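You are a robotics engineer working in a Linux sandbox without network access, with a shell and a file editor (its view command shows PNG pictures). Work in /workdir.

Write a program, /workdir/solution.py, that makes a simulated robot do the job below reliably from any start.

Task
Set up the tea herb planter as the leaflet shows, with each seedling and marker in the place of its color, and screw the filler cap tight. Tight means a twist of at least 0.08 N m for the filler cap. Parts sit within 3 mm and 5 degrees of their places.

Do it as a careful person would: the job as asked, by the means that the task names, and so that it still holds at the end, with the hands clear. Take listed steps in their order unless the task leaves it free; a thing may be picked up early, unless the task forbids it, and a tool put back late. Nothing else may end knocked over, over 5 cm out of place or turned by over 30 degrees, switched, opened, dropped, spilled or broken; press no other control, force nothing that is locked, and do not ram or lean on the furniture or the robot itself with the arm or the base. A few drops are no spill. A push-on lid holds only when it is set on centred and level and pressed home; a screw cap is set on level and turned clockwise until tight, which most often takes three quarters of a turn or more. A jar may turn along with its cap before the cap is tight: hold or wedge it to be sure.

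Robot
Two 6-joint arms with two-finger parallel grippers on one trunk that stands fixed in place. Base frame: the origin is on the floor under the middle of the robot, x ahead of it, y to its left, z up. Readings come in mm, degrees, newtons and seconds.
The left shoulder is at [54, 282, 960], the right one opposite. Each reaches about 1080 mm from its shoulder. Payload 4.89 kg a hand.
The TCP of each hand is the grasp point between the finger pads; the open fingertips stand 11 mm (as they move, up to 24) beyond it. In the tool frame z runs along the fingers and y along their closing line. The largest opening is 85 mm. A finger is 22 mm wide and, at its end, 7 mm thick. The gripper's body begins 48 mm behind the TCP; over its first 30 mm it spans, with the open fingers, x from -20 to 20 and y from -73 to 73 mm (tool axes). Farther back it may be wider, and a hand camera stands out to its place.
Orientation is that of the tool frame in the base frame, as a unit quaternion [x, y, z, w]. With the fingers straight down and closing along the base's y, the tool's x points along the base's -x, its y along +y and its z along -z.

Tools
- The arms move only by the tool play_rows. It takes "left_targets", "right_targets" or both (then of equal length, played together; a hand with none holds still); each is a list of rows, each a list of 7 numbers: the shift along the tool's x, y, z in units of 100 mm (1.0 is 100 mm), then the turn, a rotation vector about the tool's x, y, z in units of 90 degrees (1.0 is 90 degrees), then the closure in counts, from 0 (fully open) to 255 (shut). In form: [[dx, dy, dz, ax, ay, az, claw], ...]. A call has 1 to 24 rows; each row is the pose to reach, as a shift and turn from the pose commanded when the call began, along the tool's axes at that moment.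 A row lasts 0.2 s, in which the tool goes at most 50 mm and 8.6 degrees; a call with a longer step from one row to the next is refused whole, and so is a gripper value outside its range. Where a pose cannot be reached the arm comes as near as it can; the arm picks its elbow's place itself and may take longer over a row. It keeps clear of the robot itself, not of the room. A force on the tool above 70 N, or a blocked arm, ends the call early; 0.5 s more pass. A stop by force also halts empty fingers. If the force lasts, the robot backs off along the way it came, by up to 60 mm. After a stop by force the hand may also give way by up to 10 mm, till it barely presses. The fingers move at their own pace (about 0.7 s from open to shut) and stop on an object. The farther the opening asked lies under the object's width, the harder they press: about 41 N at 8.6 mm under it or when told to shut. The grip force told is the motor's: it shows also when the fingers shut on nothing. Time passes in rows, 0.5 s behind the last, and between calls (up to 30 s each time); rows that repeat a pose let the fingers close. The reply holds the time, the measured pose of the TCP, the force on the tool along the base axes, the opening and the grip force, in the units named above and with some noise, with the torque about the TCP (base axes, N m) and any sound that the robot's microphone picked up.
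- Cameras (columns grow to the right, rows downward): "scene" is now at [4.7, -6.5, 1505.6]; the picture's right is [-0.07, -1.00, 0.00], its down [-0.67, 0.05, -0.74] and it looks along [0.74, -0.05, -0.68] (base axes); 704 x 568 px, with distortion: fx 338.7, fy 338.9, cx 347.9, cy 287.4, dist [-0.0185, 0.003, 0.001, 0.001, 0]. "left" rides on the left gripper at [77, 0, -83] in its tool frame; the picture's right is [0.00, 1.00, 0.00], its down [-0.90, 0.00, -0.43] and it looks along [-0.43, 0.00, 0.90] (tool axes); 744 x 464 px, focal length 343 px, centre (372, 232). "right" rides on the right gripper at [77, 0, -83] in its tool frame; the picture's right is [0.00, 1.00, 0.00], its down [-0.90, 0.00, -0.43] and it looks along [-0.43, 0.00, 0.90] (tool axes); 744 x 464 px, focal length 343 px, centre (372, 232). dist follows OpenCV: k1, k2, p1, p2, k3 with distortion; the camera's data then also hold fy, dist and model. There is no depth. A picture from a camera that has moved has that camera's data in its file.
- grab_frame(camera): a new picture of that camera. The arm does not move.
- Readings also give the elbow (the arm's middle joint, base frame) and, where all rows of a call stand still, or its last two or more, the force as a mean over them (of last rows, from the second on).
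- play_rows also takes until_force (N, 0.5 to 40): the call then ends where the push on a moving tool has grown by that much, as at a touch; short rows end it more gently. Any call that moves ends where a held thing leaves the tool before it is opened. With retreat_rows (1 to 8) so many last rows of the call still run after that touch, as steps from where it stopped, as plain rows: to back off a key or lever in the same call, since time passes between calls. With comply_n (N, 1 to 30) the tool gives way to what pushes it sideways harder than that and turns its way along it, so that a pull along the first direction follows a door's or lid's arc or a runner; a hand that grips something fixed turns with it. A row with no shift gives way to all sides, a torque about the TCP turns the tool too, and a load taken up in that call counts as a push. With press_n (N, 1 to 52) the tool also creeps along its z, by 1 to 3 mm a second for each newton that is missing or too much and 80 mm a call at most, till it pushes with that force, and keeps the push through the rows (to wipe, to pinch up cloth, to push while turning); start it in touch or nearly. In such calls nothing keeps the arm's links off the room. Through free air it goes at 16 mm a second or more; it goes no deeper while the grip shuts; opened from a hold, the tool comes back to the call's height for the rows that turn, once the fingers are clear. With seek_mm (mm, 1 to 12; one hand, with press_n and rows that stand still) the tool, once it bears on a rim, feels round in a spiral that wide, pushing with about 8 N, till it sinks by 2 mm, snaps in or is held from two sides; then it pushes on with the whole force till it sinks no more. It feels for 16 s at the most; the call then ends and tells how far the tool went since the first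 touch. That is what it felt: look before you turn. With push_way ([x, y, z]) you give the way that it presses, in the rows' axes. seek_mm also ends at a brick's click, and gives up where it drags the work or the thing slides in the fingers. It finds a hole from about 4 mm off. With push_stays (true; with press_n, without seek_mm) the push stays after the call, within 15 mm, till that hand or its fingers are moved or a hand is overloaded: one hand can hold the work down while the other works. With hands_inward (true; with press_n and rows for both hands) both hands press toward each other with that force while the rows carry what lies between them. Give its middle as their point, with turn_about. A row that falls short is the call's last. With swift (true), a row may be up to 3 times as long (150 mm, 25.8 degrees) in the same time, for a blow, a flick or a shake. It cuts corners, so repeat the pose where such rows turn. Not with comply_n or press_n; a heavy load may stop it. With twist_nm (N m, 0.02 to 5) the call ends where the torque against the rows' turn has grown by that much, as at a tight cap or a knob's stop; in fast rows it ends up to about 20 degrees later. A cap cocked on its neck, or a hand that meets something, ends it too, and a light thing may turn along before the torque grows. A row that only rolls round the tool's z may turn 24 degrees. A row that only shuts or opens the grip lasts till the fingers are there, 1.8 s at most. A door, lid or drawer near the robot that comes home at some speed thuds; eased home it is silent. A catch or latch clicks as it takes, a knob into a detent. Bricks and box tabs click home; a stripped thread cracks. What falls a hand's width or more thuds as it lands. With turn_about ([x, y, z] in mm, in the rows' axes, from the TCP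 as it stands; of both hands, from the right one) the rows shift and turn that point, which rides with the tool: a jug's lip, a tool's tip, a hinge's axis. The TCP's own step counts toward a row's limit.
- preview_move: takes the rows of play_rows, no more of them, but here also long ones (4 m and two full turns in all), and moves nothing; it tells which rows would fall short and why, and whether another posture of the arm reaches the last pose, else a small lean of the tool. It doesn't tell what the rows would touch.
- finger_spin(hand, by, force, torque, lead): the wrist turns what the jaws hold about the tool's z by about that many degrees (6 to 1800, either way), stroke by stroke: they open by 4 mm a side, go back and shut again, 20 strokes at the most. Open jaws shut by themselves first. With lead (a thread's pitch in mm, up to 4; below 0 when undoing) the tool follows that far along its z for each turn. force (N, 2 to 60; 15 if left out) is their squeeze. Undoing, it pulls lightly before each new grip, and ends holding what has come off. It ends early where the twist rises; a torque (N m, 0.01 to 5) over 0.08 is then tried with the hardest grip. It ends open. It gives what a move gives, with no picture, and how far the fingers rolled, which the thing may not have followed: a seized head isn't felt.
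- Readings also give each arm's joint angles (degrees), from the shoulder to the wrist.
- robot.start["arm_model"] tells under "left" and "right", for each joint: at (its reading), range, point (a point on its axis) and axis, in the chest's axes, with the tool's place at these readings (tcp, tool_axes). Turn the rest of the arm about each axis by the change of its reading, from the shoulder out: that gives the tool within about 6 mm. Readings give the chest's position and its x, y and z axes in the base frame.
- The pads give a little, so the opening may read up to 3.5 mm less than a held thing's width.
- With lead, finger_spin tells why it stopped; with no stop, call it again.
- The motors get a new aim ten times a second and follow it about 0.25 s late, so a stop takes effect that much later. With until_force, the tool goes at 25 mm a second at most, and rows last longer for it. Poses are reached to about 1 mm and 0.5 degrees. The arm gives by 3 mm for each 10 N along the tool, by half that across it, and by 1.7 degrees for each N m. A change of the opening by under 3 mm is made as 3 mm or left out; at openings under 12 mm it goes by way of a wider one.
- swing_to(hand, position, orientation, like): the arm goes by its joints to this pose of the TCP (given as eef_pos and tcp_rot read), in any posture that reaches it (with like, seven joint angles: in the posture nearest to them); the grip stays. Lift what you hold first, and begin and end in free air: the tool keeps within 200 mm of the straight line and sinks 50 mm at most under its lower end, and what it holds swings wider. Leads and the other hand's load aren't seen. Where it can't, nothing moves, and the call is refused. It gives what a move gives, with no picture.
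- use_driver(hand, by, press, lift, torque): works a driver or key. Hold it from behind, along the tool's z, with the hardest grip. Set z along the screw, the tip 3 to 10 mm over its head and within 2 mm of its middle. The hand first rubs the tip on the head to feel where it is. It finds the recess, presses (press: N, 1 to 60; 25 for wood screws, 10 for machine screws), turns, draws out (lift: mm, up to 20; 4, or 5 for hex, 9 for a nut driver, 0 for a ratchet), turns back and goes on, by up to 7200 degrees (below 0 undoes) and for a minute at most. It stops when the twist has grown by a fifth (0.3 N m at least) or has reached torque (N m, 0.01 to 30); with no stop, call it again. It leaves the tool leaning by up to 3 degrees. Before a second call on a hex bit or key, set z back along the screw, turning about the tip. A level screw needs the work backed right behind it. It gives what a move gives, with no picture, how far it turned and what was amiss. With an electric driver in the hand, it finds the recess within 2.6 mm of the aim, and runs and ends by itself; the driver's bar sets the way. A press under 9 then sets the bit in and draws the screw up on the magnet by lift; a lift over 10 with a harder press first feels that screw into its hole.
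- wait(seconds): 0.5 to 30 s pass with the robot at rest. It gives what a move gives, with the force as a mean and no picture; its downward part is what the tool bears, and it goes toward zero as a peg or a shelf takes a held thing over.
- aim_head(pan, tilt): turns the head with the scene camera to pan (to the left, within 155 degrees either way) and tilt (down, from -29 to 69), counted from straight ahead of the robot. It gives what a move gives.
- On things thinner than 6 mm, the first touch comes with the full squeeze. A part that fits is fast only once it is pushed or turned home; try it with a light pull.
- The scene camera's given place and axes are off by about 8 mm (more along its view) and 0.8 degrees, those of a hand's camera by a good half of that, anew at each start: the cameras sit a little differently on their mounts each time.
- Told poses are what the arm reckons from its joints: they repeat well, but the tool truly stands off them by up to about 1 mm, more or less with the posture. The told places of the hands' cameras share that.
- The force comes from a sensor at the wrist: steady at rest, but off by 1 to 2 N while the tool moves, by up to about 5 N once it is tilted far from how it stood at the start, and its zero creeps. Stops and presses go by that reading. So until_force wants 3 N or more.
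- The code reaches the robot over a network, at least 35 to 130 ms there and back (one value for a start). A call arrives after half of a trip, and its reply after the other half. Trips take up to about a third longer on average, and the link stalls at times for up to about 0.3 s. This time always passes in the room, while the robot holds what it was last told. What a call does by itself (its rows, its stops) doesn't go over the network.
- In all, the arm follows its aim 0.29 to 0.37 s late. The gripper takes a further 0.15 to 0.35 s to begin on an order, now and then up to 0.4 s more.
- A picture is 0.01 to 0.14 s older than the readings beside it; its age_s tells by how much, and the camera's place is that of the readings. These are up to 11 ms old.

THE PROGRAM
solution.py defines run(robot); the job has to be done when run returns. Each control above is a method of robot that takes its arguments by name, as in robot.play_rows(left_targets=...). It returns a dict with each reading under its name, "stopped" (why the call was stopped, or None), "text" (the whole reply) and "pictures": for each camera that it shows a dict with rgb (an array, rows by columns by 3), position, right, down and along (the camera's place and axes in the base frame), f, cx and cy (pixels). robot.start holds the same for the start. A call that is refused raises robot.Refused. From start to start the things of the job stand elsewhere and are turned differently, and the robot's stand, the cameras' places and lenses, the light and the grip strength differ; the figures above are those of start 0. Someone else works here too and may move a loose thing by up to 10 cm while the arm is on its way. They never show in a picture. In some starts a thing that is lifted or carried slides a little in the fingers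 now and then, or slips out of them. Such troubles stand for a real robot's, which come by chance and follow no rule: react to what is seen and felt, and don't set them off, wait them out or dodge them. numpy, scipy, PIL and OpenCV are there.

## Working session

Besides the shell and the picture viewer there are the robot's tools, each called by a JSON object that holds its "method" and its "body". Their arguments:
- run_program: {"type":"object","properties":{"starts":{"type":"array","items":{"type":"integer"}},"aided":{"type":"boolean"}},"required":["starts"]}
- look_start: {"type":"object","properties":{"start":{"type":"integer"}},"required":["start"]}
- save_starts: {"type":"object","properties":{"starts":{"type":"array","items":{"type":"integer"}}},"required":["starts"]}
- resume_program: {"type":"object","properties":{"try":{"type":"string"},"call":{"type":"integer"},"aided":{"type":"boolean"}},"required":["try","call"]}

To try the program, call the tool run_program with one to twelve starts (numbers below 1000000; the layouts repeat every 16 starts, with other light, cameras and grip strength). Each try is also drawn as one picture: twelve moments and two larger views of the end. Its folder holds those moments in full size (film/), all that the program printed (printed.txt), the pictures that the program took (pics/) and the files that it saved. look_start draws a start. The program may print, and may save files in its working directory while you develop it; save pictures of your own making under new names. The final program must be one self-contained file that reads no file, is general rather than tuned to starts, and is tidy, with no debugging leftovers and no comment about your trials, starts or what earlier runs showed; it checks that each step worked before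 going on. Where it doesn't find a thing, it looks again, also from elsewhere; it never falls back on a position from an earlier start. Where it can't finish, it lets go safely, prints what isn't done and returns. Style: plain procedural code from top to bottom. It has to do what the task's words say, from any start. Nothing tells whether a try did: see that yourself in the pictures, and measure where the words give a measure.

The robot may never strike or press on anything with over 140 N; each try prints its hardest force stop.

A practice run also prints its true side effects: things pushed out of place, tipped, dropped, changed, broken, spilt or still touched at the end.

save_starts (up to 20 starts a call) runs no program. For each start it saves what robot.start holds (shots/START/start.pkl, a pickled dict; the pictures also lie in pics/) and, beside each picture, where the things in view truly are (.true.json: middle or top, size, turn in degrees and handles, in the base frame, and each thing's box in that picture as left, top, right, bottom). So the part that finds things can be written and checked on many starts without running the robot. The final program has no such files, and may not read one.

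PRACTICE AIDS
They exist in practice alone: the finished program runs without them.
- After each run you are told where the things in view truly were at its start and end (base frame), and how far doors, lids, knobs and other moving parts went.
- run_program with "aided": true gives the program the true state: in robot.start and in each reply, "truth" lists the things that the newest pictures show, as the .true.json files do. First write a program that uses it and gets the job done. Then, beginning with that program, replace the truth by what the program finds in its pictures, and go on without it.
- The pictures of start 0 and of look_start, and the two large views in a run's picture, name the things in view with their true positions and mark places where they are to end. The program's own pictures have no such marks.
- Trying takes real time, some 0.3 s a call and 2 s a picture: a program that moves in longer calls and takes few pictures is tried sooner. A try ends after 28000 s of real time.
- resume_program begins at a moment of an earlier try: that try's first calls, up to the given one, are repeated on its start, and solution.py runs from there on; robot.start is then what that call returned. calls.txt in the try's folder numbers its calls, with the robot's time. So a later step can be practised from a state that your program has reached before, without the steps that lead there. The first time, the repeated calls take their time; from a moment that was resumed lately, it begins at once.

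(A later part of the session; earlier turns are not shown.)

{"method": "run_program", "body": {"starts": [1,2,3,4,5,6,7,8], "aided": true}}

```text
start 1: the program ran to its end; ended at 61 s after 46 calls; force stops 0; side effects: none; picture: runs/009_start1/film.png
truly, at the start (base frame, mm): planter trough middle [941.0, -65.0, 776.0], turned -99.0 degrees; planter deck middle [744.0, -58.0, 758.0], turned -89.0 degrees; filler strainer middle [785.0, 389.0, 760.0], turned -124.0 degrees; net pot middle [705.0, 193.0, 766.0], turned -76.0 degrees; net pot middle [717.0, 287.0, 766.0], turned -77.0 degrees; net pot middle [828.0, 185.0, 766.0], turned -85.0 degrees; net pot middle [805.0, 258.0, 766.0], turned -90.0 degrees; mint seedling middle [902.0, -354.0, 784.0], turned -96.0 degrees; chamomile seedling middle [790.0, -342.0, 784.0], turned -96.0 degrees; lavender seedling middle [957.0, -359.0, 784.0], turned -96.0 degrees; hibiscus seedling middle [846.0, -348.0, 784.0], turned -96.0 degrees; seedling dome middle [903.0, 195.0, 763.0], turned -82.0 degrees; seedling dome middle [893.0, 271.0, 763.0], turned -93.0 degrees; seedling dome middle [982.0, 167.0, 763.0], turned -80.0 degrees; seedling dome middle [980.0, 297.0, 763.0], turned -117.0 degrees; mint marker middle [840.0, -411.0, 767.0], turned -96.0 degrees
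truly, at the end (base frame, mm): planter trough middle [941.0, -65.0, 776.0], turned -99.0 degrees; planter deck middle [744.0, -58.0, 758.0], turned -89.0 degrees; filler strainer middle [785.0, 389.0, 760.0], turned -124.0 degrees; net pot middle [705.0, 193.0, 766.0], turned -76.0 degrees; net pot middle [717.0, 287.0, 766.0], turned -77.0 degrees; net pot middle [828.0, 185.0, 766.0], turned -85.0 degrees; net pot middle [805.0, 258.0, 766.0], turned -90.0 degrees; mint seedling middle [902.0, -354.0, 784.0], turned -96.0 degrees; chamomile seedling middle [790.0, -342.0, 784.0], turned -96.0 degrees; lavender seedling middle [957.0, -359.0, 784.0], turned -96.0 degrees; hibiscus seedling middle [846.0, -348.0, 784.0], turned -96.0 degrees; seedling dome middle [903.0, 195.0, 763.0], turned -82.0 degrees; seedling dome middle [893.0, 271.0, 763.0], turned -93.0 degrees; seedling dome middle [982.0, 167.0, 763.0], turned -80.0 degrees; seedling dome middle [980.0, 297.0, 763.0], turned -117.0 degrees; filler cap middle [897.0, 358.0, 753.0], turned 58.0 degrees

start 2: the program ran to its end; ended at 59 s after 46 calls; force stops 0; side effects: none; picture: runs/009_start2/film.png
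truly, at the start (base frame, mm): planter trough middle [952.0, -75.0, 776.0], turned -92.0 degrees; planter deck middle [772.0, -53.0, 758.0], turned -96.0 degrees; filler strainer middle [819.0, 335.0, 760.0], turned -101.0 degrees; net pot middle [719.0, 181.0, 766.0], turned -96.0 degrees; net pot middle [722.0, 313.0, 766.0], turned -99.0 degrees; net pot middle [803.0, 180.0, 766.0], turned -91.0 degrees; net pot middle [810.0, 273.0, 766.0], turned -90.0 degrees; mint seedling middle [858.0, -330.0, 784.0], turned -91.0 degrees; chamomile seedling middle [746.0, -328.0, 784.0], turned -91.0 degrees; lavender seedling middle [914.0, -331.0, 784.0], turned -91.0 degrees; hibiscus seedling middle [802.0, -329.0, 784.0], turned -91.0 degrees; seedling dome middle [904.0, 160.0, 763.0], turned -83.0 degrees; seedling dome middle [881.0, 236.0, 763.0], turned -98.0 degrees; seedling dome middle [1031.0, 157.0, 763.0], turned -80.0 degrees; seedling dome middle [955.0, 296.0, 763.0], turned -92.0 degrees; mint marker middle [801.0, -392.0, 767.0], turned -91.0 degrees
truly, at the end (base frame, mm): planter trough middle [952.0, -75.0, 776.0], turned -92.0 degrees; planter deck middle [772.0, -53.0, 758.0], turned -96.0 degrees; filler strainer middle [819.0, 335.0, 760.0], turned -101.0 degrees; net pot middle [719.0, 181.0, 766.0], turned -96.0 degrees; net pot middle [722.0, 313.0, 766.0], turned -99.0 degrees; net pot middle [803.0, 180.0, 766.0], turned -91.0 degrees; net pot middle [810.0, 273.0, 766.0], turned -90.0 degrees; mint seedling middle [858.0, -330.0, 784.0], turned -91.0 degrees; lavender seedling middle [914.0, -331.0, 784.0], turned -91.0 degrees; seedling dome middle [904.0, 160.0, 763.0], turned -83.0 degrees; seedling dome middle [881.0, 236.0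, 763.0], turned -98.0 degrees; seedling dome middle [1031.0, 157.0, 763.0], turned -80.0 degrees; seedling dome middle [955.0, 296.0, 763.0], turned -92.0 degrees; filler cap middle [919.0, 377.0, 753.0], turned 85.0 degrees; nursery block middle [829.0, -384.0, 752.0], turned -91.0 degrees; leaflet middle [1194.0, -117.0, 873.0], turned -94.0 degrees

start 3: the program ran to its end; ended at 64 s after 47 calls; force stops 0; side effects: none; picture: runs/009_start3/film.png
truly, at the start (base frame, mm): planter trough middle [952.0, -38.0, 776.0], turned -90.0 degrees; planter deck middle [778.0, -63.0, 758.0], turned -94.0 degrees; filler strainer middle [867.0, 387.0, 760.0], turned -97.0 degrees; net pot middle [733.0, 184.0, 766.0], turned -98.0 degrees; net pot middle [724.0, 284.0, 766.0], turned -93.0 degrees; net pot middle [822.0, 193.0, 766.0], turned -89.0 degrees; net pot middle [796.0, 277.0, 766.0], turned -92.0 degrees; mint seedling middle [858.0, -349.0, 784.0], turned -72.0 degrees; chamomile seedling middle [751.0, -383.0, 784.0], turned -72.0 degrees; lavender seedling middle [911.0, -332.0, 784.0], turned -72.0 degrees; hibiscus seedling middle [804.0, -366.0, 784.0], turned -72.0 degrees; seedling dome middle [897.0, 199.0, 763.0], turned -101.0 degrees; seedling dome middle [894.0, 295.0, 763.0], turned -83.0 degrees; seedling dome middle [1074.0, 179.0, 763.0], turned -108.0 degrees; seedling dome middle [1011.0, 261.0, 763.0], turned -86.0 degrees; mint marker middle [824.0, -426.0, 767.0], turned -72.0 degrees
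truly, at the end (base frame, mm): planter trough middle [952.0, -38.0, 776.0], turned -90.0 degrees; planter deck middle [778.0, -63.0, 758.0], turned -94.0 degrees; filler strainer middle [867.0, 387.0, 760.0], turned -97.0 degrees; net pot middle [733.0, 184.0, 766.0], turned -98.0 degrees; net pot middle [724.0, 284.0, 766.0], turned -93.0 degrees; net pot middle [822.0, 193.0, 766.0], turned -89.0 degrees; net pot middle [755.0, 365.0, 766.0], turned -96.0 degrees; mint seedling middle [858.0, -349.0, 784.0], turned -72.0 degrees; lavender seedling middle [911.0, -332.0, 784.0], turned -72.0 degrees; seedling dome middle [897.0, 199.0, 763.0], turned -101.0 degrees; seedling dome middle [894.0, 295.0, 763.0], turned -83.0 degrees; seedling dome middle [1074.0, 179.0, 763.0], turned -108.0 degrees; seedling dome middle [1011.0, 261.0, 763.0], turned -86.0 degrees; filler cap middle [966.0, 373.0, 753.0], turned 86.0 degrees; nursery block middle [848.0, -410.0, 752.0], turned -72.0 degrees; leaflet middle [1195.0, -122.0, 873.0], turned -80.0 degrees

start 4: the program ran to its end; ended at 60 s after 46 calls; force stops 0; side effects: none; picture: runs/009_start4/film.png
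truly, at the start (base frame, mm): planter trough middle [964.0, -69.0, 776.0], turned -101.0 degrees; planter deck middle [751.0, -72.0, 758.0], turned -85.0 degrees; filler strainer middle [799.0, 328.0, 760.0], turned -92.0 degrees; net pot middle [701.0, 175.0, 766.0], turned -85.0 degrees; net pot middle [716.0, 280.0, 766.0], turned -74.0 degrees; net pot middle [783.0, 176.0, 766.0], turned -57.0 degrees; net pot middle [831.0, 257.0, 766.0], turned -89.0 degrees; mint seedling middle [849.0, -341.0, 784.0], turned -100.0 degrees; chamomile seedling middle [738.0, -322.0, 784.0], turned -100.0 degrees; lavender seedling middle [904.0, -351.0, 784.0], turned -100.0 degrees; hibiscus seedling middle [794.0, -332.0, 784.0], turned -100.0 degrees; seedling dome middle [901.0, 199.0, 763.0], turned -96.0 degrees; seedling dome middle [905.0, 273.0, 763.0], turned -86.0 degrees; seedling dome middle [1006.0, 172.0, 763.0], turned -78.0 degrees; seedling dome middle [1030.0, 265.0, 763.0], turned -56.0 degrees; mint marker middle [783.0, -394.0, 767.0], turned -100.0 degrees
truly, at the end (base frame, mm): planter trough middle [964.0, -69.0, 776.0], turned -101.0 degrees; planter deck middle [751.0, -72.0, 758.0], turned -85.0 degrees; filler strainer middle [799.0, 328.0, 760.0], turned -92.0 degrees; net pot middle [701.0, 175.0, 766.0], turned -85.0 degrees; net pot middle [716.0, 280.0, 766.0], turned -74.0 degrees; net pot middle [783.0, 176.0, 766.0], turned -57.0 degrees; net pot middle [831.0, 257.0, 766.0], turned -89.0 degrees; mint seedling middle [849.0, -341.0, 784.0], turned -100.0 degrees; chamomile seedling middle [738.0, -322.0, 784.0], turned -100.0 degrees; lavender seedling middle [904.0, -351.0, 784.0], turned -100.0 degrees; hibiscus seedling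 middle [794.0, -332.0, 784.0], turned -100.0 degrees; seedling dome middle [901.0, 199.0, 763.0], turned -96.0 degrees; seedling dome middle [905.0, 273.0, 763.0], turned -86.0 degrees; seedling dome middle [1006.0, 172.0, 763.0], turned -78.0 degrees; seedling dome middle [1030.0, 265.0, 763.0], turned -56.0 degrees; filler cap middle [882.0, 344.0, 753.0], turned 75.0 degrees

start 5: the program ran to its end; ended at 62 s after 46 calls; force stops 0; side effects: none; picture: runs/009_start5/film.png
truly, at the start (base frame, mm): planter trough middle [943.0, -57.0, 776.0], turned -84.0 degrees; planter deck middle [754.0, -63.0, 758.0], turned -88.0 degrees; filler strainer middle [808.0, 384.0, 760.0], turned -102.0 degrees; net pot middle [729.0, 193.0, 766.0], turned -106.0 degrees; net pot middle [733.0, 304.0, 766.0], turned -88.0 degrees; net pot middle [810.0, 183.0, 766.0], turned -84.0 degrees; net pot middle [808.0, 276.0, 766.0], turned -89.0 degrees; mint seedling middle [929.0, -381.0, 784.0], turned -128.0 degrees; chamomile seedling middle [840.0, -312.0, 784.0], turned -128.0 degrees; lavender seedling middle [973.0, -415.0, 784.0], turned -128.0 degrees; hibiscus seedling middle [884.0, -347.0, 784.0], turned -128.0 degrees; seedling dome middle [885.0, 181.0, 763.0], turned -90.0 degrees; seedling dome middle [880.0, 286.0, 763.0], turned -96.0 degrees; seedling dome middle [986.0, 184.0, 763.0], turned -66.0 degrees; seedling dome middle [964.0, 258.0, 763.0], turned -86.0 degrees; mint marker middle [846.0, -396.0, 767.0], turned -128.0 degrees
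truly, at the end (base frame, mm): planter trough middle [943.0, -57.0, 776.0], turned -84.0 degrees; planter deck middle [754.0, -63.0, 758.0], turned -88.0 degrees; filler strainer middle [808.0, 384.0, 760.0], turned -102.0 degrees; net pot middle [729.0, 193.0, 766.0], turned -106.0 degrees; net pot middle [733.0, 304.0, 766.0], turned -88.0 degrees; net pot middle [810.0, 183.0, 766.0], turned -84.0 degrees; net pot middle [808.0, 276.0, 766.0], turned -89.0 degrees; mint seedling middle [929.0, -381.0, 784.0], turned -128.0 degrees; chamomile seedling middle [840.0, -312.0, 784.0], turned -128.0 degrees; hibiscus seedling middle [884.0, -347.0, 784.0], turned -128.0 degrees; seedling dome middle [885.0, 181.0, 763.0], turned -90.0 degrees; seedling dome middle [880.0, 286.0, 763.0], turned -96.0 degrees; seedling dome middle [986.0, 184.0, 763.0], turned -66.0 degrees; seedling dome middle [964.0, 258.0, 763.0], turned -86.0 degrees; filler cap middle [875.0, 382.0, 753.0], turned 114.0 degrees; nursery block middle [873.0, -407.0, 752.0], turned -128.0 degrees

start 6: the program ran to its end; ended at 61 s after 46 calls; force stops 0; side effects: none; picture: runs/009_start6/film.png
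truly, at the start (base frame, mm): planter trough middle [964.0, -39.0, 776.0], turned -94.0 degrees; planter deck middle [756.0, -99.0, 758.0], turned -95.0 degrees; filler strainer middle [784.0, 351.0, 760.0], turned -96.0 degrees; net pot middle [704.0, 143.0, 766.0], turned -107.0 degrees; net pot middle [729.0, 284.0, 766.0], turned -82.0 degrees; net pot middle [810.0, 181.0, 766.0], turned -60.0 degrees; net pot middle [813.0, 274.0, 766.0], turned -88.0 degrees; mint seedling middle [922.0, -366.0, 784.0], turned -104.0 degrees; chamomile seedling middle [813.0, -338.0, 784.0], turned -104.0 degrees; lavender seedling middle [976.0, -379.0, 784.0], turned -104.0 degrees; hibiscus seedling middle [867.0, -352.0, 784.0], turned -104.0 degrees; seedling dome middle [893.0, 201.0, 763.0], turned -81.0 degrees; seedling dome middle [899.0, 272.0, 763.0], turned -86.0 degrees; seedling dome middle [1023.0, 199.0, 763.0], turned -107.0 degrees; seedling dome middle [1053.0, 275.0, 763.0], turned -82.0 degrees; mint marker middle [852.0, -413.0, 767.0], turned -104.0 degrees
truly, at the end (base frame, mm): planter trough middle [964.0, -39.0, 776.0], turned -94.0 degrees; planter deck middle [756.0, -99.0, 758.0], turned -95.0 degrees; filler strainer middle [784.0, 351.0, 760.0], turned -96.0 degrees; net pot middle [704.0, 143.0, 766.0], turned -107.0 degrees; net pot middle [729.0, 284.0, 766.0], turned -82.0 degrees; net pot middle [810.0, 181.0, 766.0], turned -60.0 degrees; net pot middle [813.0, 274.0, 766.0], turned -88.0 degrees; mint seedling middle [922.0, -366.0, 784.0], turned -104.0 degrees; chamomile seedling middle [813.0, -338.0, 784.0], turned -104.0 degrees; lavender seedling middle [976.0, -379.0, 784.0], turned -104.0 degrees; hibiscus seedling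 middle [867.0, -352.0, 784.0], turned -104.0 degrees; seedling dome middle [893.0, 201.0, 763.0], turned -81.0 degrees; seedling dome middle [899.0, 272.0, 763.0], turned -86.0 degrees; seedling dome middle [1023.0, 199.0, 763.0], turned -107.0 degrees; seedling dome middle [1053.0, 275.0, 763.0], turned -82.0 degrees; mint marker middle [852.0, -413.0, 767.0], turned -104.0 degrees

start 7: the program ran to its end; ended at 62 s after 46 calls; force stops 0; side effects: none; picture: runs/009_start7/film.png
truly, at the start (base frame, mm): planter trough middle [959.0, -74.0, 776.0], turned -86.0 degrees; planter deck middle [766.0, -63.0, 758.0], turned -90.0 degrees; filler strainer middle [937.0, 408.0, 760.0], turned -90.0 degrees; net pot middle [699.0, 199.0, 766.0], turned -88.0 degrees; net pot middle [733.0, 276.0, 766.0], turned -97.0 degrees; net pot middle [780.0, 175.0, 766.0], turned -104.0 degrees; net pot middle [810.0, 273.0, 766.0], turned -90.0 degrees; mint seedling middle [845.0, -314.0, 784.0], turned -92.0 degrees; chamomile seedling middle [733.0, -309.0, 784.0], turned -92.0 degrees; lavender seedling middle [900.0, -316.0, 784.0], turned -92.0 degrees; hibiscus seedling middle [789.0, -311.0, 784.0], turned -92.0 degrees; seedling dome middle [897.0, 157.0, 763.0], turned -76.0 degrees; seedling dome middle [888.0, 242.0, 763.0], turned -87.0 degrees; seedling dome middle [1071.0, 189.0, 763.0], turned -94.0 degrees; seedling dome middle [888.0, 325.0, 763.0], turned -111.0 degrees; mint marker middle [786.0, -374.0, 767.0], turned -92.0 degrees
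truly, at the end (base frame, mm): planter trough middle [959.0, -74.0, 776.0], turned -86.0 degrees; planter deck middle [766.0, -63.0, 758.0], turned -90.0 degrees; filler strainer middle [937.0, 408.0, 760.0], turned -90.0 degrees; net pot middle [699.0, 199.0, 766.0], turned -88.0 degrees; net pot middle [733.0, 276.0, 766.0], turned -97.0 degrees; net pot middle [780.0, 175.0, 766.0], turned -104.0 degrees; net pot middle [810.0, 273.0, 766.0], turned -90.0 degrees; mint seedling middle [845.0, -314.0, 784.0], turned -92.0 degrees; chamomile seedling middle [733.0, -309.0, 784.0], turned -92.0 degrees; lavender seedling middle [900.0, -316.0, 784.0], turned -92.0 degrees; hibiscus seedling middle [789.0, -311.0, 784.0], turned -92.0 degrees; seedling dome middle [897.0, 157.0, 763.0], turned -76.0 degrees; seedling dome middle [888.0, 242.0, 763.0], turned -87.0 degrees; seedling dome middle [1071.0, 189.0, 763.0], turned -94.0 degrees; seedling dome middle [888.0, 325.0, 763.0], turned -111.0 degrees; chamomile marker middle [898.0, -379.0, 767.0], turned -92.0 degrees

start 8: the program ran to its end; ended at 61 s after 46 calls; force stops 0; side effects: none; picture: runs/009_start8/film.png
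truly, at the start (base frame, mm): planter trough middle [960.0, -59.0, 776.0], turned -82.0 degrees; planter deck middle [766.0, -69.0, 758.0], turned -85.0 degrees; filler strainer middle [719.0, 355.0, 760.0], turned -74.0 degrees; net pot middle [733.0, 171.0, 766.0], turned -103.0 degrees; net pot middle [726.0, 273.0, 766.0], turned -78.0 degrees; net pot middle [810.0, 188.0, 766.0], turned -90.0 degrees; net pot middle [803.0, 281.0, 766.0], turned -92.0 degrees; mint seedling middle [847.0, -331.0, 784.0], turned -96.0 degrees; chamomile seedling middle [736.0, -319.0, 784.0], turned -96.0 degrees; lavender seedling middle [903.0, -337.0, 784.0], turned -96.0 degrees; hibiscus seedling middle [791.0, -325.0, 784.0], turned -96.0 degrees; seedling dome middle [882.0, 192.0, 763.0], turned -98.0 degrees; seedling dome middle [886.0, 275.0, 763.0], turned -88.0 degrees; seedling dome middle [1064.0, 198.0, 763.0], turned -101.0 degrees; seedling dome middle [957.0, 285.0, 763.0], turned -94.0 degrees; mint marker middle [784.0, -388.0, 767.0], turned -96.0 degrees
truly, at the end (base frame, mm): planter trough middle [960.0, -59.0, 776.0], turned -82.0 degrees; planter deck middle [766.0, -69.0, 758.0], turned -85.0 degrees; filler strainer middle [719.0, 355.0, 760.0], turned -74.0 degrees; net pot middle [733.0, 171.0, 766.0], turned -103.0 degrees; net pot middle [726.0, 273.0, 766.0], turned -78.0 degrees; net pot middle [810.0, 188.0, 766.0], turned -90.0 degrees; net pot middle [803.0, 281.0, 766.0], turned -92.0 degrees; mint seedling middle [847.0, -331.0, 784.0], turned -96.0 degrees; chamomile seedling middle [736.0, -319.0, 784.0], turned -96.0 degrees; lavender seedling middle [903.0, -337.0, 784.0], turned -96.0 degrees; hibiscus seedling middle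 [791.0, -325.0, 784.0], turned -96.0 degrees; seedling dome middle [882.0, 192.0, 763.0], turned -98.0 degrees; seedling dome middle [886.0, 275.0, 763.0], turned -88.0 degrees; seedling dome middle [1064.0, 198.0, 763.0], turned -101.0 degrees; seedling dome middle [957.0, 285.0, 763.0], turned -94.0 degrees; filler cap middle [917.0, 380.0, 753.0], turned 100.0 degrees
```

```bash
cd /workdir; ls; ls dev runs runs/009*1; cat dev/tools.py; cat dev/base.py; cat dev/lg.py
```

```text
dev
pics
runs
shots
solution.py
start0
v
dev:
base.py
cal0.npy
grid.py
lg.py
m1.py
m2.py
m3.py
m4.py
m5.py
m6.py
m7.py
mont.py
tools.py
up.py

runs:
002_start1
003_start0
004_start0
005_start0
006_start0
007_start0
008_start0
009_start1
009_start2
009_start3
009_start4
009_start5
009_start6
009_start7
009_start8

runs/009_start1:
calls.txt
film
film.png
log.pkl
pics
printed.txt
solution.py
truth.pkl
import numpy as np, cv2, json, pickle, glob, os
from scipy.spatial.transform import Rotation as Rot
from scipy.optimize import least_squares
def load(f):
    f=f[:-4] if f.endswith('.png') else f
    d=json.load(open(f+'.json')); d={k:(np.array(v) if isinstance(v,list) else v) for k,v in d.items()}
    d['rgb']=cv2.imread(f+'.png')[:,:,::-1].copy(); d['name']=os.path.basename(f); return d
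def pose(p,c=np.zeros(6)):
    R=np.array([p['right'],p['down'],p['along']]).T
    u,_,vt=np.linalg.svd(R); R=u@vt
    return p['position']+R@c[:3], R@Rot.from_rotvec(c[3:6],degrees=True).as_matrix()
def proj(p,X,c=np.zeros(6),off=-0.5):
    o,R=pose(p,c); x=(np.asarray(X,float)-o)@R
    a=x[...,:2]/x[...,2:]
    if len(c)>6: a=a*(1+c[6]/100+c[7]/100*(a*a).sum(-1,keepdims=True))
    return p['f']*a+[p['cx']+off,p['cy']+off]
def back(p,uv,z,c=np.zeros(6),off=-0.5):
    o,R=pose(p,c); uv=np.asarray(uv,float)
    d=np.stack([(uv[...,0]-p['cx']-off)/p['f'],(uv[...,1]-p['cy']-off)/p['f'],np.ones(uv.shape[:-1])],-1)@R.T
    return o+d*((z-o[2])/d[...,2])[...,None]
def rect(p,o,ex,ey,w,h,res,c=np.zeros(6)):
    a,b=np.meshgrid(np.arange(-w/2,w/2,res),np.arange(-h/2,h/2,res))
    X=np.array(o)+a[...,None]*np.array(ex)+b[...,None]*np.array(ey)
    uv=proj(p,X,c).astype(np.float32)
    return cv2.remap(p['rgb'],uv[...,0],uv[...,1],cv2.INTER_CUBIC)
def gridon(im,w,h,res,step=10):
    im=im.copy()
    for a in np.arange(-(w//2//step)*step,w/2,step):
        x=int(round((a+w/2)/res)); ov=im.copy(); cv2.line(ov,(x,0),(x,im.shape[0]),(255,0,0) if a==0 else (0,255,255),1); im=cv2.addWeighted(ov,.35,im,.65,0); cv2.putText(im,f'{a:.0f}',(x+1,10),0,0.35,(255,255,0),1)
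    for a in np.arange(-(h//2//step)*step,h/2,step):
        y=int(round((a+h/2)/res)); ov=im.copy(); cv2.line(ov,(0,y),(im.shape[1],y),(255,0,0) if a==0 else (0,255,255),1); im=cv2.addWeighted(ov,.35,im,.65,0); cv2.putText(im,f'{-a:.0f}',(1,y-1),0,0.35,(255,255,0),1)
    return im
def save(f,im): cv2.imwrite(f,im[:,:,::-1] if im.ndim==3 else im)

def samp(img,uv):
    uv=np.asarray(uv,np.float32); sh=uv.shape[:-1]
    from scipy.ndimage import map_coordinates
    if img.ndim==2: return map_coordinates(img,[uv[...,1],uv[...,0]],order=1,mode='nearest')
    return np.stack([map_coordinates(img[...,k],[uv[...,1],uv[...,0]],order=1,mode='nearest') for k in range(img.shape[2])],-1)
def circle(cx,cy,z,r,n=32,sign=1):
    a=np.arange(n)*2*np.pi/n; N=np.stack([np.cos(a),np.sin(a),0*a],1)
    return np.array([cx,cy,z])+r*N, sign*N
def line(a,b,N,n):
    t=(np.arange(n)+.5)[:,None]/n
    return np.array(a)+(np.array(b)-np.array(a))*t, np.tile(np.array(N,float),(n,1))
def box(cx,cy,z,hx,hy,nx,ny,cut=0,sign=1):
    L=[line([cx-hx+cut,cy+s*hy,z],[cx+hx-cut,cy+s*hy,z],[0,s*sign,0],nx) for s in(-1,1)]+[line([cx+s*hx,cy-hy+cut,z],[cx+s*hx,cy+hy-cut,z],[s*sign,0,0],ny) for s in(-1,1)]
    return cat(L)
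def cat(L): return np.vstack([l[0] for l in L]),np.vstack([l[1] for l in L])
def imnormals(p,X,N,c):
    T=np.cross([0,0,1],N); uv=proj(p,X,c); t=proj(p,X+.1*T,c)-uv; n=np.stack([t[:,1],-t[:,0]],1); n/=np.linalg.norm(n,axis=1)[:,None]
    n*=np.sign(((proj(p,X+.1*N,c)-uv)*n).sum(1))[:,None]
    return uv,n
def fingers_mask(p,uv):
    return (uv[:,0]>4)&(uv[:,0]<740)&(uv[:,1]>4)&(uv[:,1]<285)
def show(p,X,c,f,s=2,pts=None,crop=None):
    im=cv2.resize(p['rgb'],None,fx=s,fy=s,interpolation=cv2.INTER_CUBIC)
    for u,v in (proj(p,X,c)+.5)*s-.5:
        if abs(u)<1e4 and abs(v)<1e4: cv2.circle(im,(int(round(u*16)),int(round(v*16))),16,(255,0,0),-1,cv2.LINE_AA,4)
    if pts is not None:
        for u,v in (pts+.5)*s-.5: cv2.circle(im,(int(round(u*16)),int(round(v*16))),16,(0,255,0),-1,cv2.LINE_AA,4)
    if crop: im=im[int(crop[1]*s):int(crop[3]*s),int(crop[0]*s):int(crop[2]*s)]
    if f: save(f,im)
    return im
TC=np.array([[0,1,0],[-.9023,0,-.4311],[-.4311,0,.9023]])
def logpic(l):
    p=dict(l['pic']); h=l['hand']; R=np.array([p['right'],p['down'],p['along']]).T@TC
    p['position']=np.array(l[h+'_eef_pos'])+R@[77,0,-83]; p['name']=l['tag']; p['tool']=R; p['tcp']=np.array(l[h+'_eef_pos']); return p
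def getlog(run):
    return {l['tag']:l for l in pickle.load(open(run+'/log.pkl','rb'))}
import numpy as np, cv2, pickle, time
from scipy.spatial.transform import Rotation as Rot

CAM_AT = np.array([77.0, 0.0, -83.0])
CAM_ALONG = np.array([-0.431, 0.0, 0.902])
S = {}

def down(yaw=0.0, pitch=0.0):
    """Fingers down, turned by yaw about the vertical, tipped forward by pitch."""
    return Rot.from_euler('z', yaw, degrees=True) * Rot.from_euler('y', -pitch, degrees=True) * Rot.from_quat([0, 1, 0, 0])

def init(robot):
    S['r'] = robot; S['last'] = robot.start
    for h in ('left', 'right'):
        S[h] = dict(p=np.array(robot.start[h + '_eef_pos'], float), R=Rot.from_quat(robot.start[h + '_tcp_rot']), claw=0)

def rows_to(h, p, R, claw, step=45, astep=8, n=None):
    p0, R0 = S[h]['p'], S[h]['R']
    d = R0.inv().apply(np.array(p, float) - p0); rv = (R0.inv() * R).as_rotvec(degrees=True)
    n = n or max(1, int(np.ceil(max(np.linalg.norm(d) / step, np.linalg.norm(rv) / astep))))
    return [list(d * k / n / 100) + list(rv * k / n / 90) + [claw] for k in range(1, n + 1)]

def go(h, p=None, R=None, claw=None, step=45, hold=1, **kw):
    p = S[h]['p'] if p is None else np.array(p, float)
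    R = S[h]['R'] if R is None else R
    claw = S[h]['claw'] if claw is None else claw
    rows = rows_to(h, p, R, claw, step)
    while len(rows) + hold > 24:
        k = 22 / len(rows)
        go(h, S[h]['p'] + k * (p - S[h]['p']), S[h]['R'] * Rot.from_rotvec(k * (S[h]['R'].inv() * R).as_rotvec()), claw, step, 0)
        rows = rows_to(h, p, R, claw, step)
    rows += [rows[-1]] * hold
    r = S['r'].play_rows(**{h + '_targets': rows}, **kw)
    S['last'] = r; S[h]['claw'] = claw
    err = np.array(r[h + '_eef_pos']) - p
    if r['stopped'] or np.linalg.norm(err) > 3:
        print('  go', h, 'at', r[h+'_eef_pos'], 'F', r[h+'_contact_force'], (r['stopped'] or 'SHORT')[:70])
        S[h]['p'] = np.array(r[h + '_eef_pos'], float); S[h]['R'] = Rot.from_quat(r[h + '_tcp_rot'])
    else:
        S[h]['p'] = p; S[h]['R'] = R
    return r

def view(h, target, dist, yaw=0, pitch=0):
    R = down(yaw, pitch)
    p = np.array(target, float) - R.apply(CAM_ALONG * dist + CAM_AT)
    go(h, p, R)
    r = S['r'].grab_frame(camera=h)
    return r

def look(h, cam, target, up=(0, 0, 1), flip=False, tag=''):
    """Camera at cam looking at target; picture's down is along -up (or +up if flip)."""
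    a = np.array(target, float) - cam; a /= np.linalg.norm(a)
    d = np.array(up, float) * (1 if flip else -1); d = d - a * (d @ a); d /= np.linalg.norm(d)
    Rc = np.array([np.cross(d, a), d, a]).T
    Tc = np.array([[0, 1, 0], [-0.902, 0, -0.431], [-0.431, 0, 0.902]]).T
    R = Rot.from_matrix(Rc @ Tc.T)
    go(h, np.array(cam, float) - R.apply(CAM_AT), R)
    return snap(h, tag)

def brief(r, h):
    return f"{h} p {r[h+'_eef_pos']} F {r[h+'_contact_force']} w {r[h+'_grip_width']} gf {r[h+'_grip_force']}"

def extra(r):
    return [l for l in r['text'].split('\n') if not l.startswith(('left', 'right', 'clock', 'chest', 'head', 'stopped'))]

def grip(h, claw):
    r = go(h, claw=claw, hold=1)
    print('grip', claw, brief(r, h), extra(r))
    return r

def W(mm): return int(round(np.clip(255 * (1 - mm / 85), 0, 255)))
def snap(h, tag=''):
    r = S['r'].grab_frame(camera=h); p = r['pictures'][h]; l = S['last']
    S.setdefault('log', []).append(dict(tag=tag, hand=h, pic=p, **{k: l[k] for k in l if k.startswith(('left', 'right'))}))
    pickle.dump(S['log'], open('log.pkl', 'wb'))
    return p
def tipz(w): return np.interp(w, [0, 11, 25, 38.5, 52.4, 65, 85], [24.1, 24.4, 24.1, 23, 21, 18, 11])
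def at(tip, R, w): return np.array(tip, float) - R.apply([0, 0, tipz(w)])
def lower(h, dz, f=4):
    r = go(h, S[h]['p'] - [0, 0, dz], step=3, until_force=f, hold=0)
    return r
def up(h, dz): return go(h, S[h]['p'] + [0, 0, dz])
import sys,pickle,cv2,numpy as np
# lg.py run cols scale tags...   (tag:x0,y0,x1,y1 crop optional)
L=pickle.load(open(sys.argv[1]+'/log.pkl','rb')); cols=int(sys.argv[2]); s=float(sys.argv[3]); ims=[]
crop=None
for t in sys.argv[4:]:
    if t.startswith('crop='): crop=list(map(int,t[5:].split(','))); continue
    for l in L:
        if l['tag']==t:
            im=l['pic']['rgb'][:,:,::-1]
            if crop: im=im[crop[1]:crop[3],crop[0]:crop[2]]
            im=cv2.resize(im,None,fx=s,fy=s,interpolation=cv2.INTER_AREA if s<1 else cv2.INTER_CUBIC)
            cv2.putText(im,t,(4,16),0,0.55,(0,255,255),2); ims.append(im)
while len(ims)%cols: ims.append(np.zeros_like(ims[0]))
cv2.imwrite('v/a.png',np.vstack([np.hstack(ims[i:i+cols]) for i in range(0,len(ims),cols)]))
```

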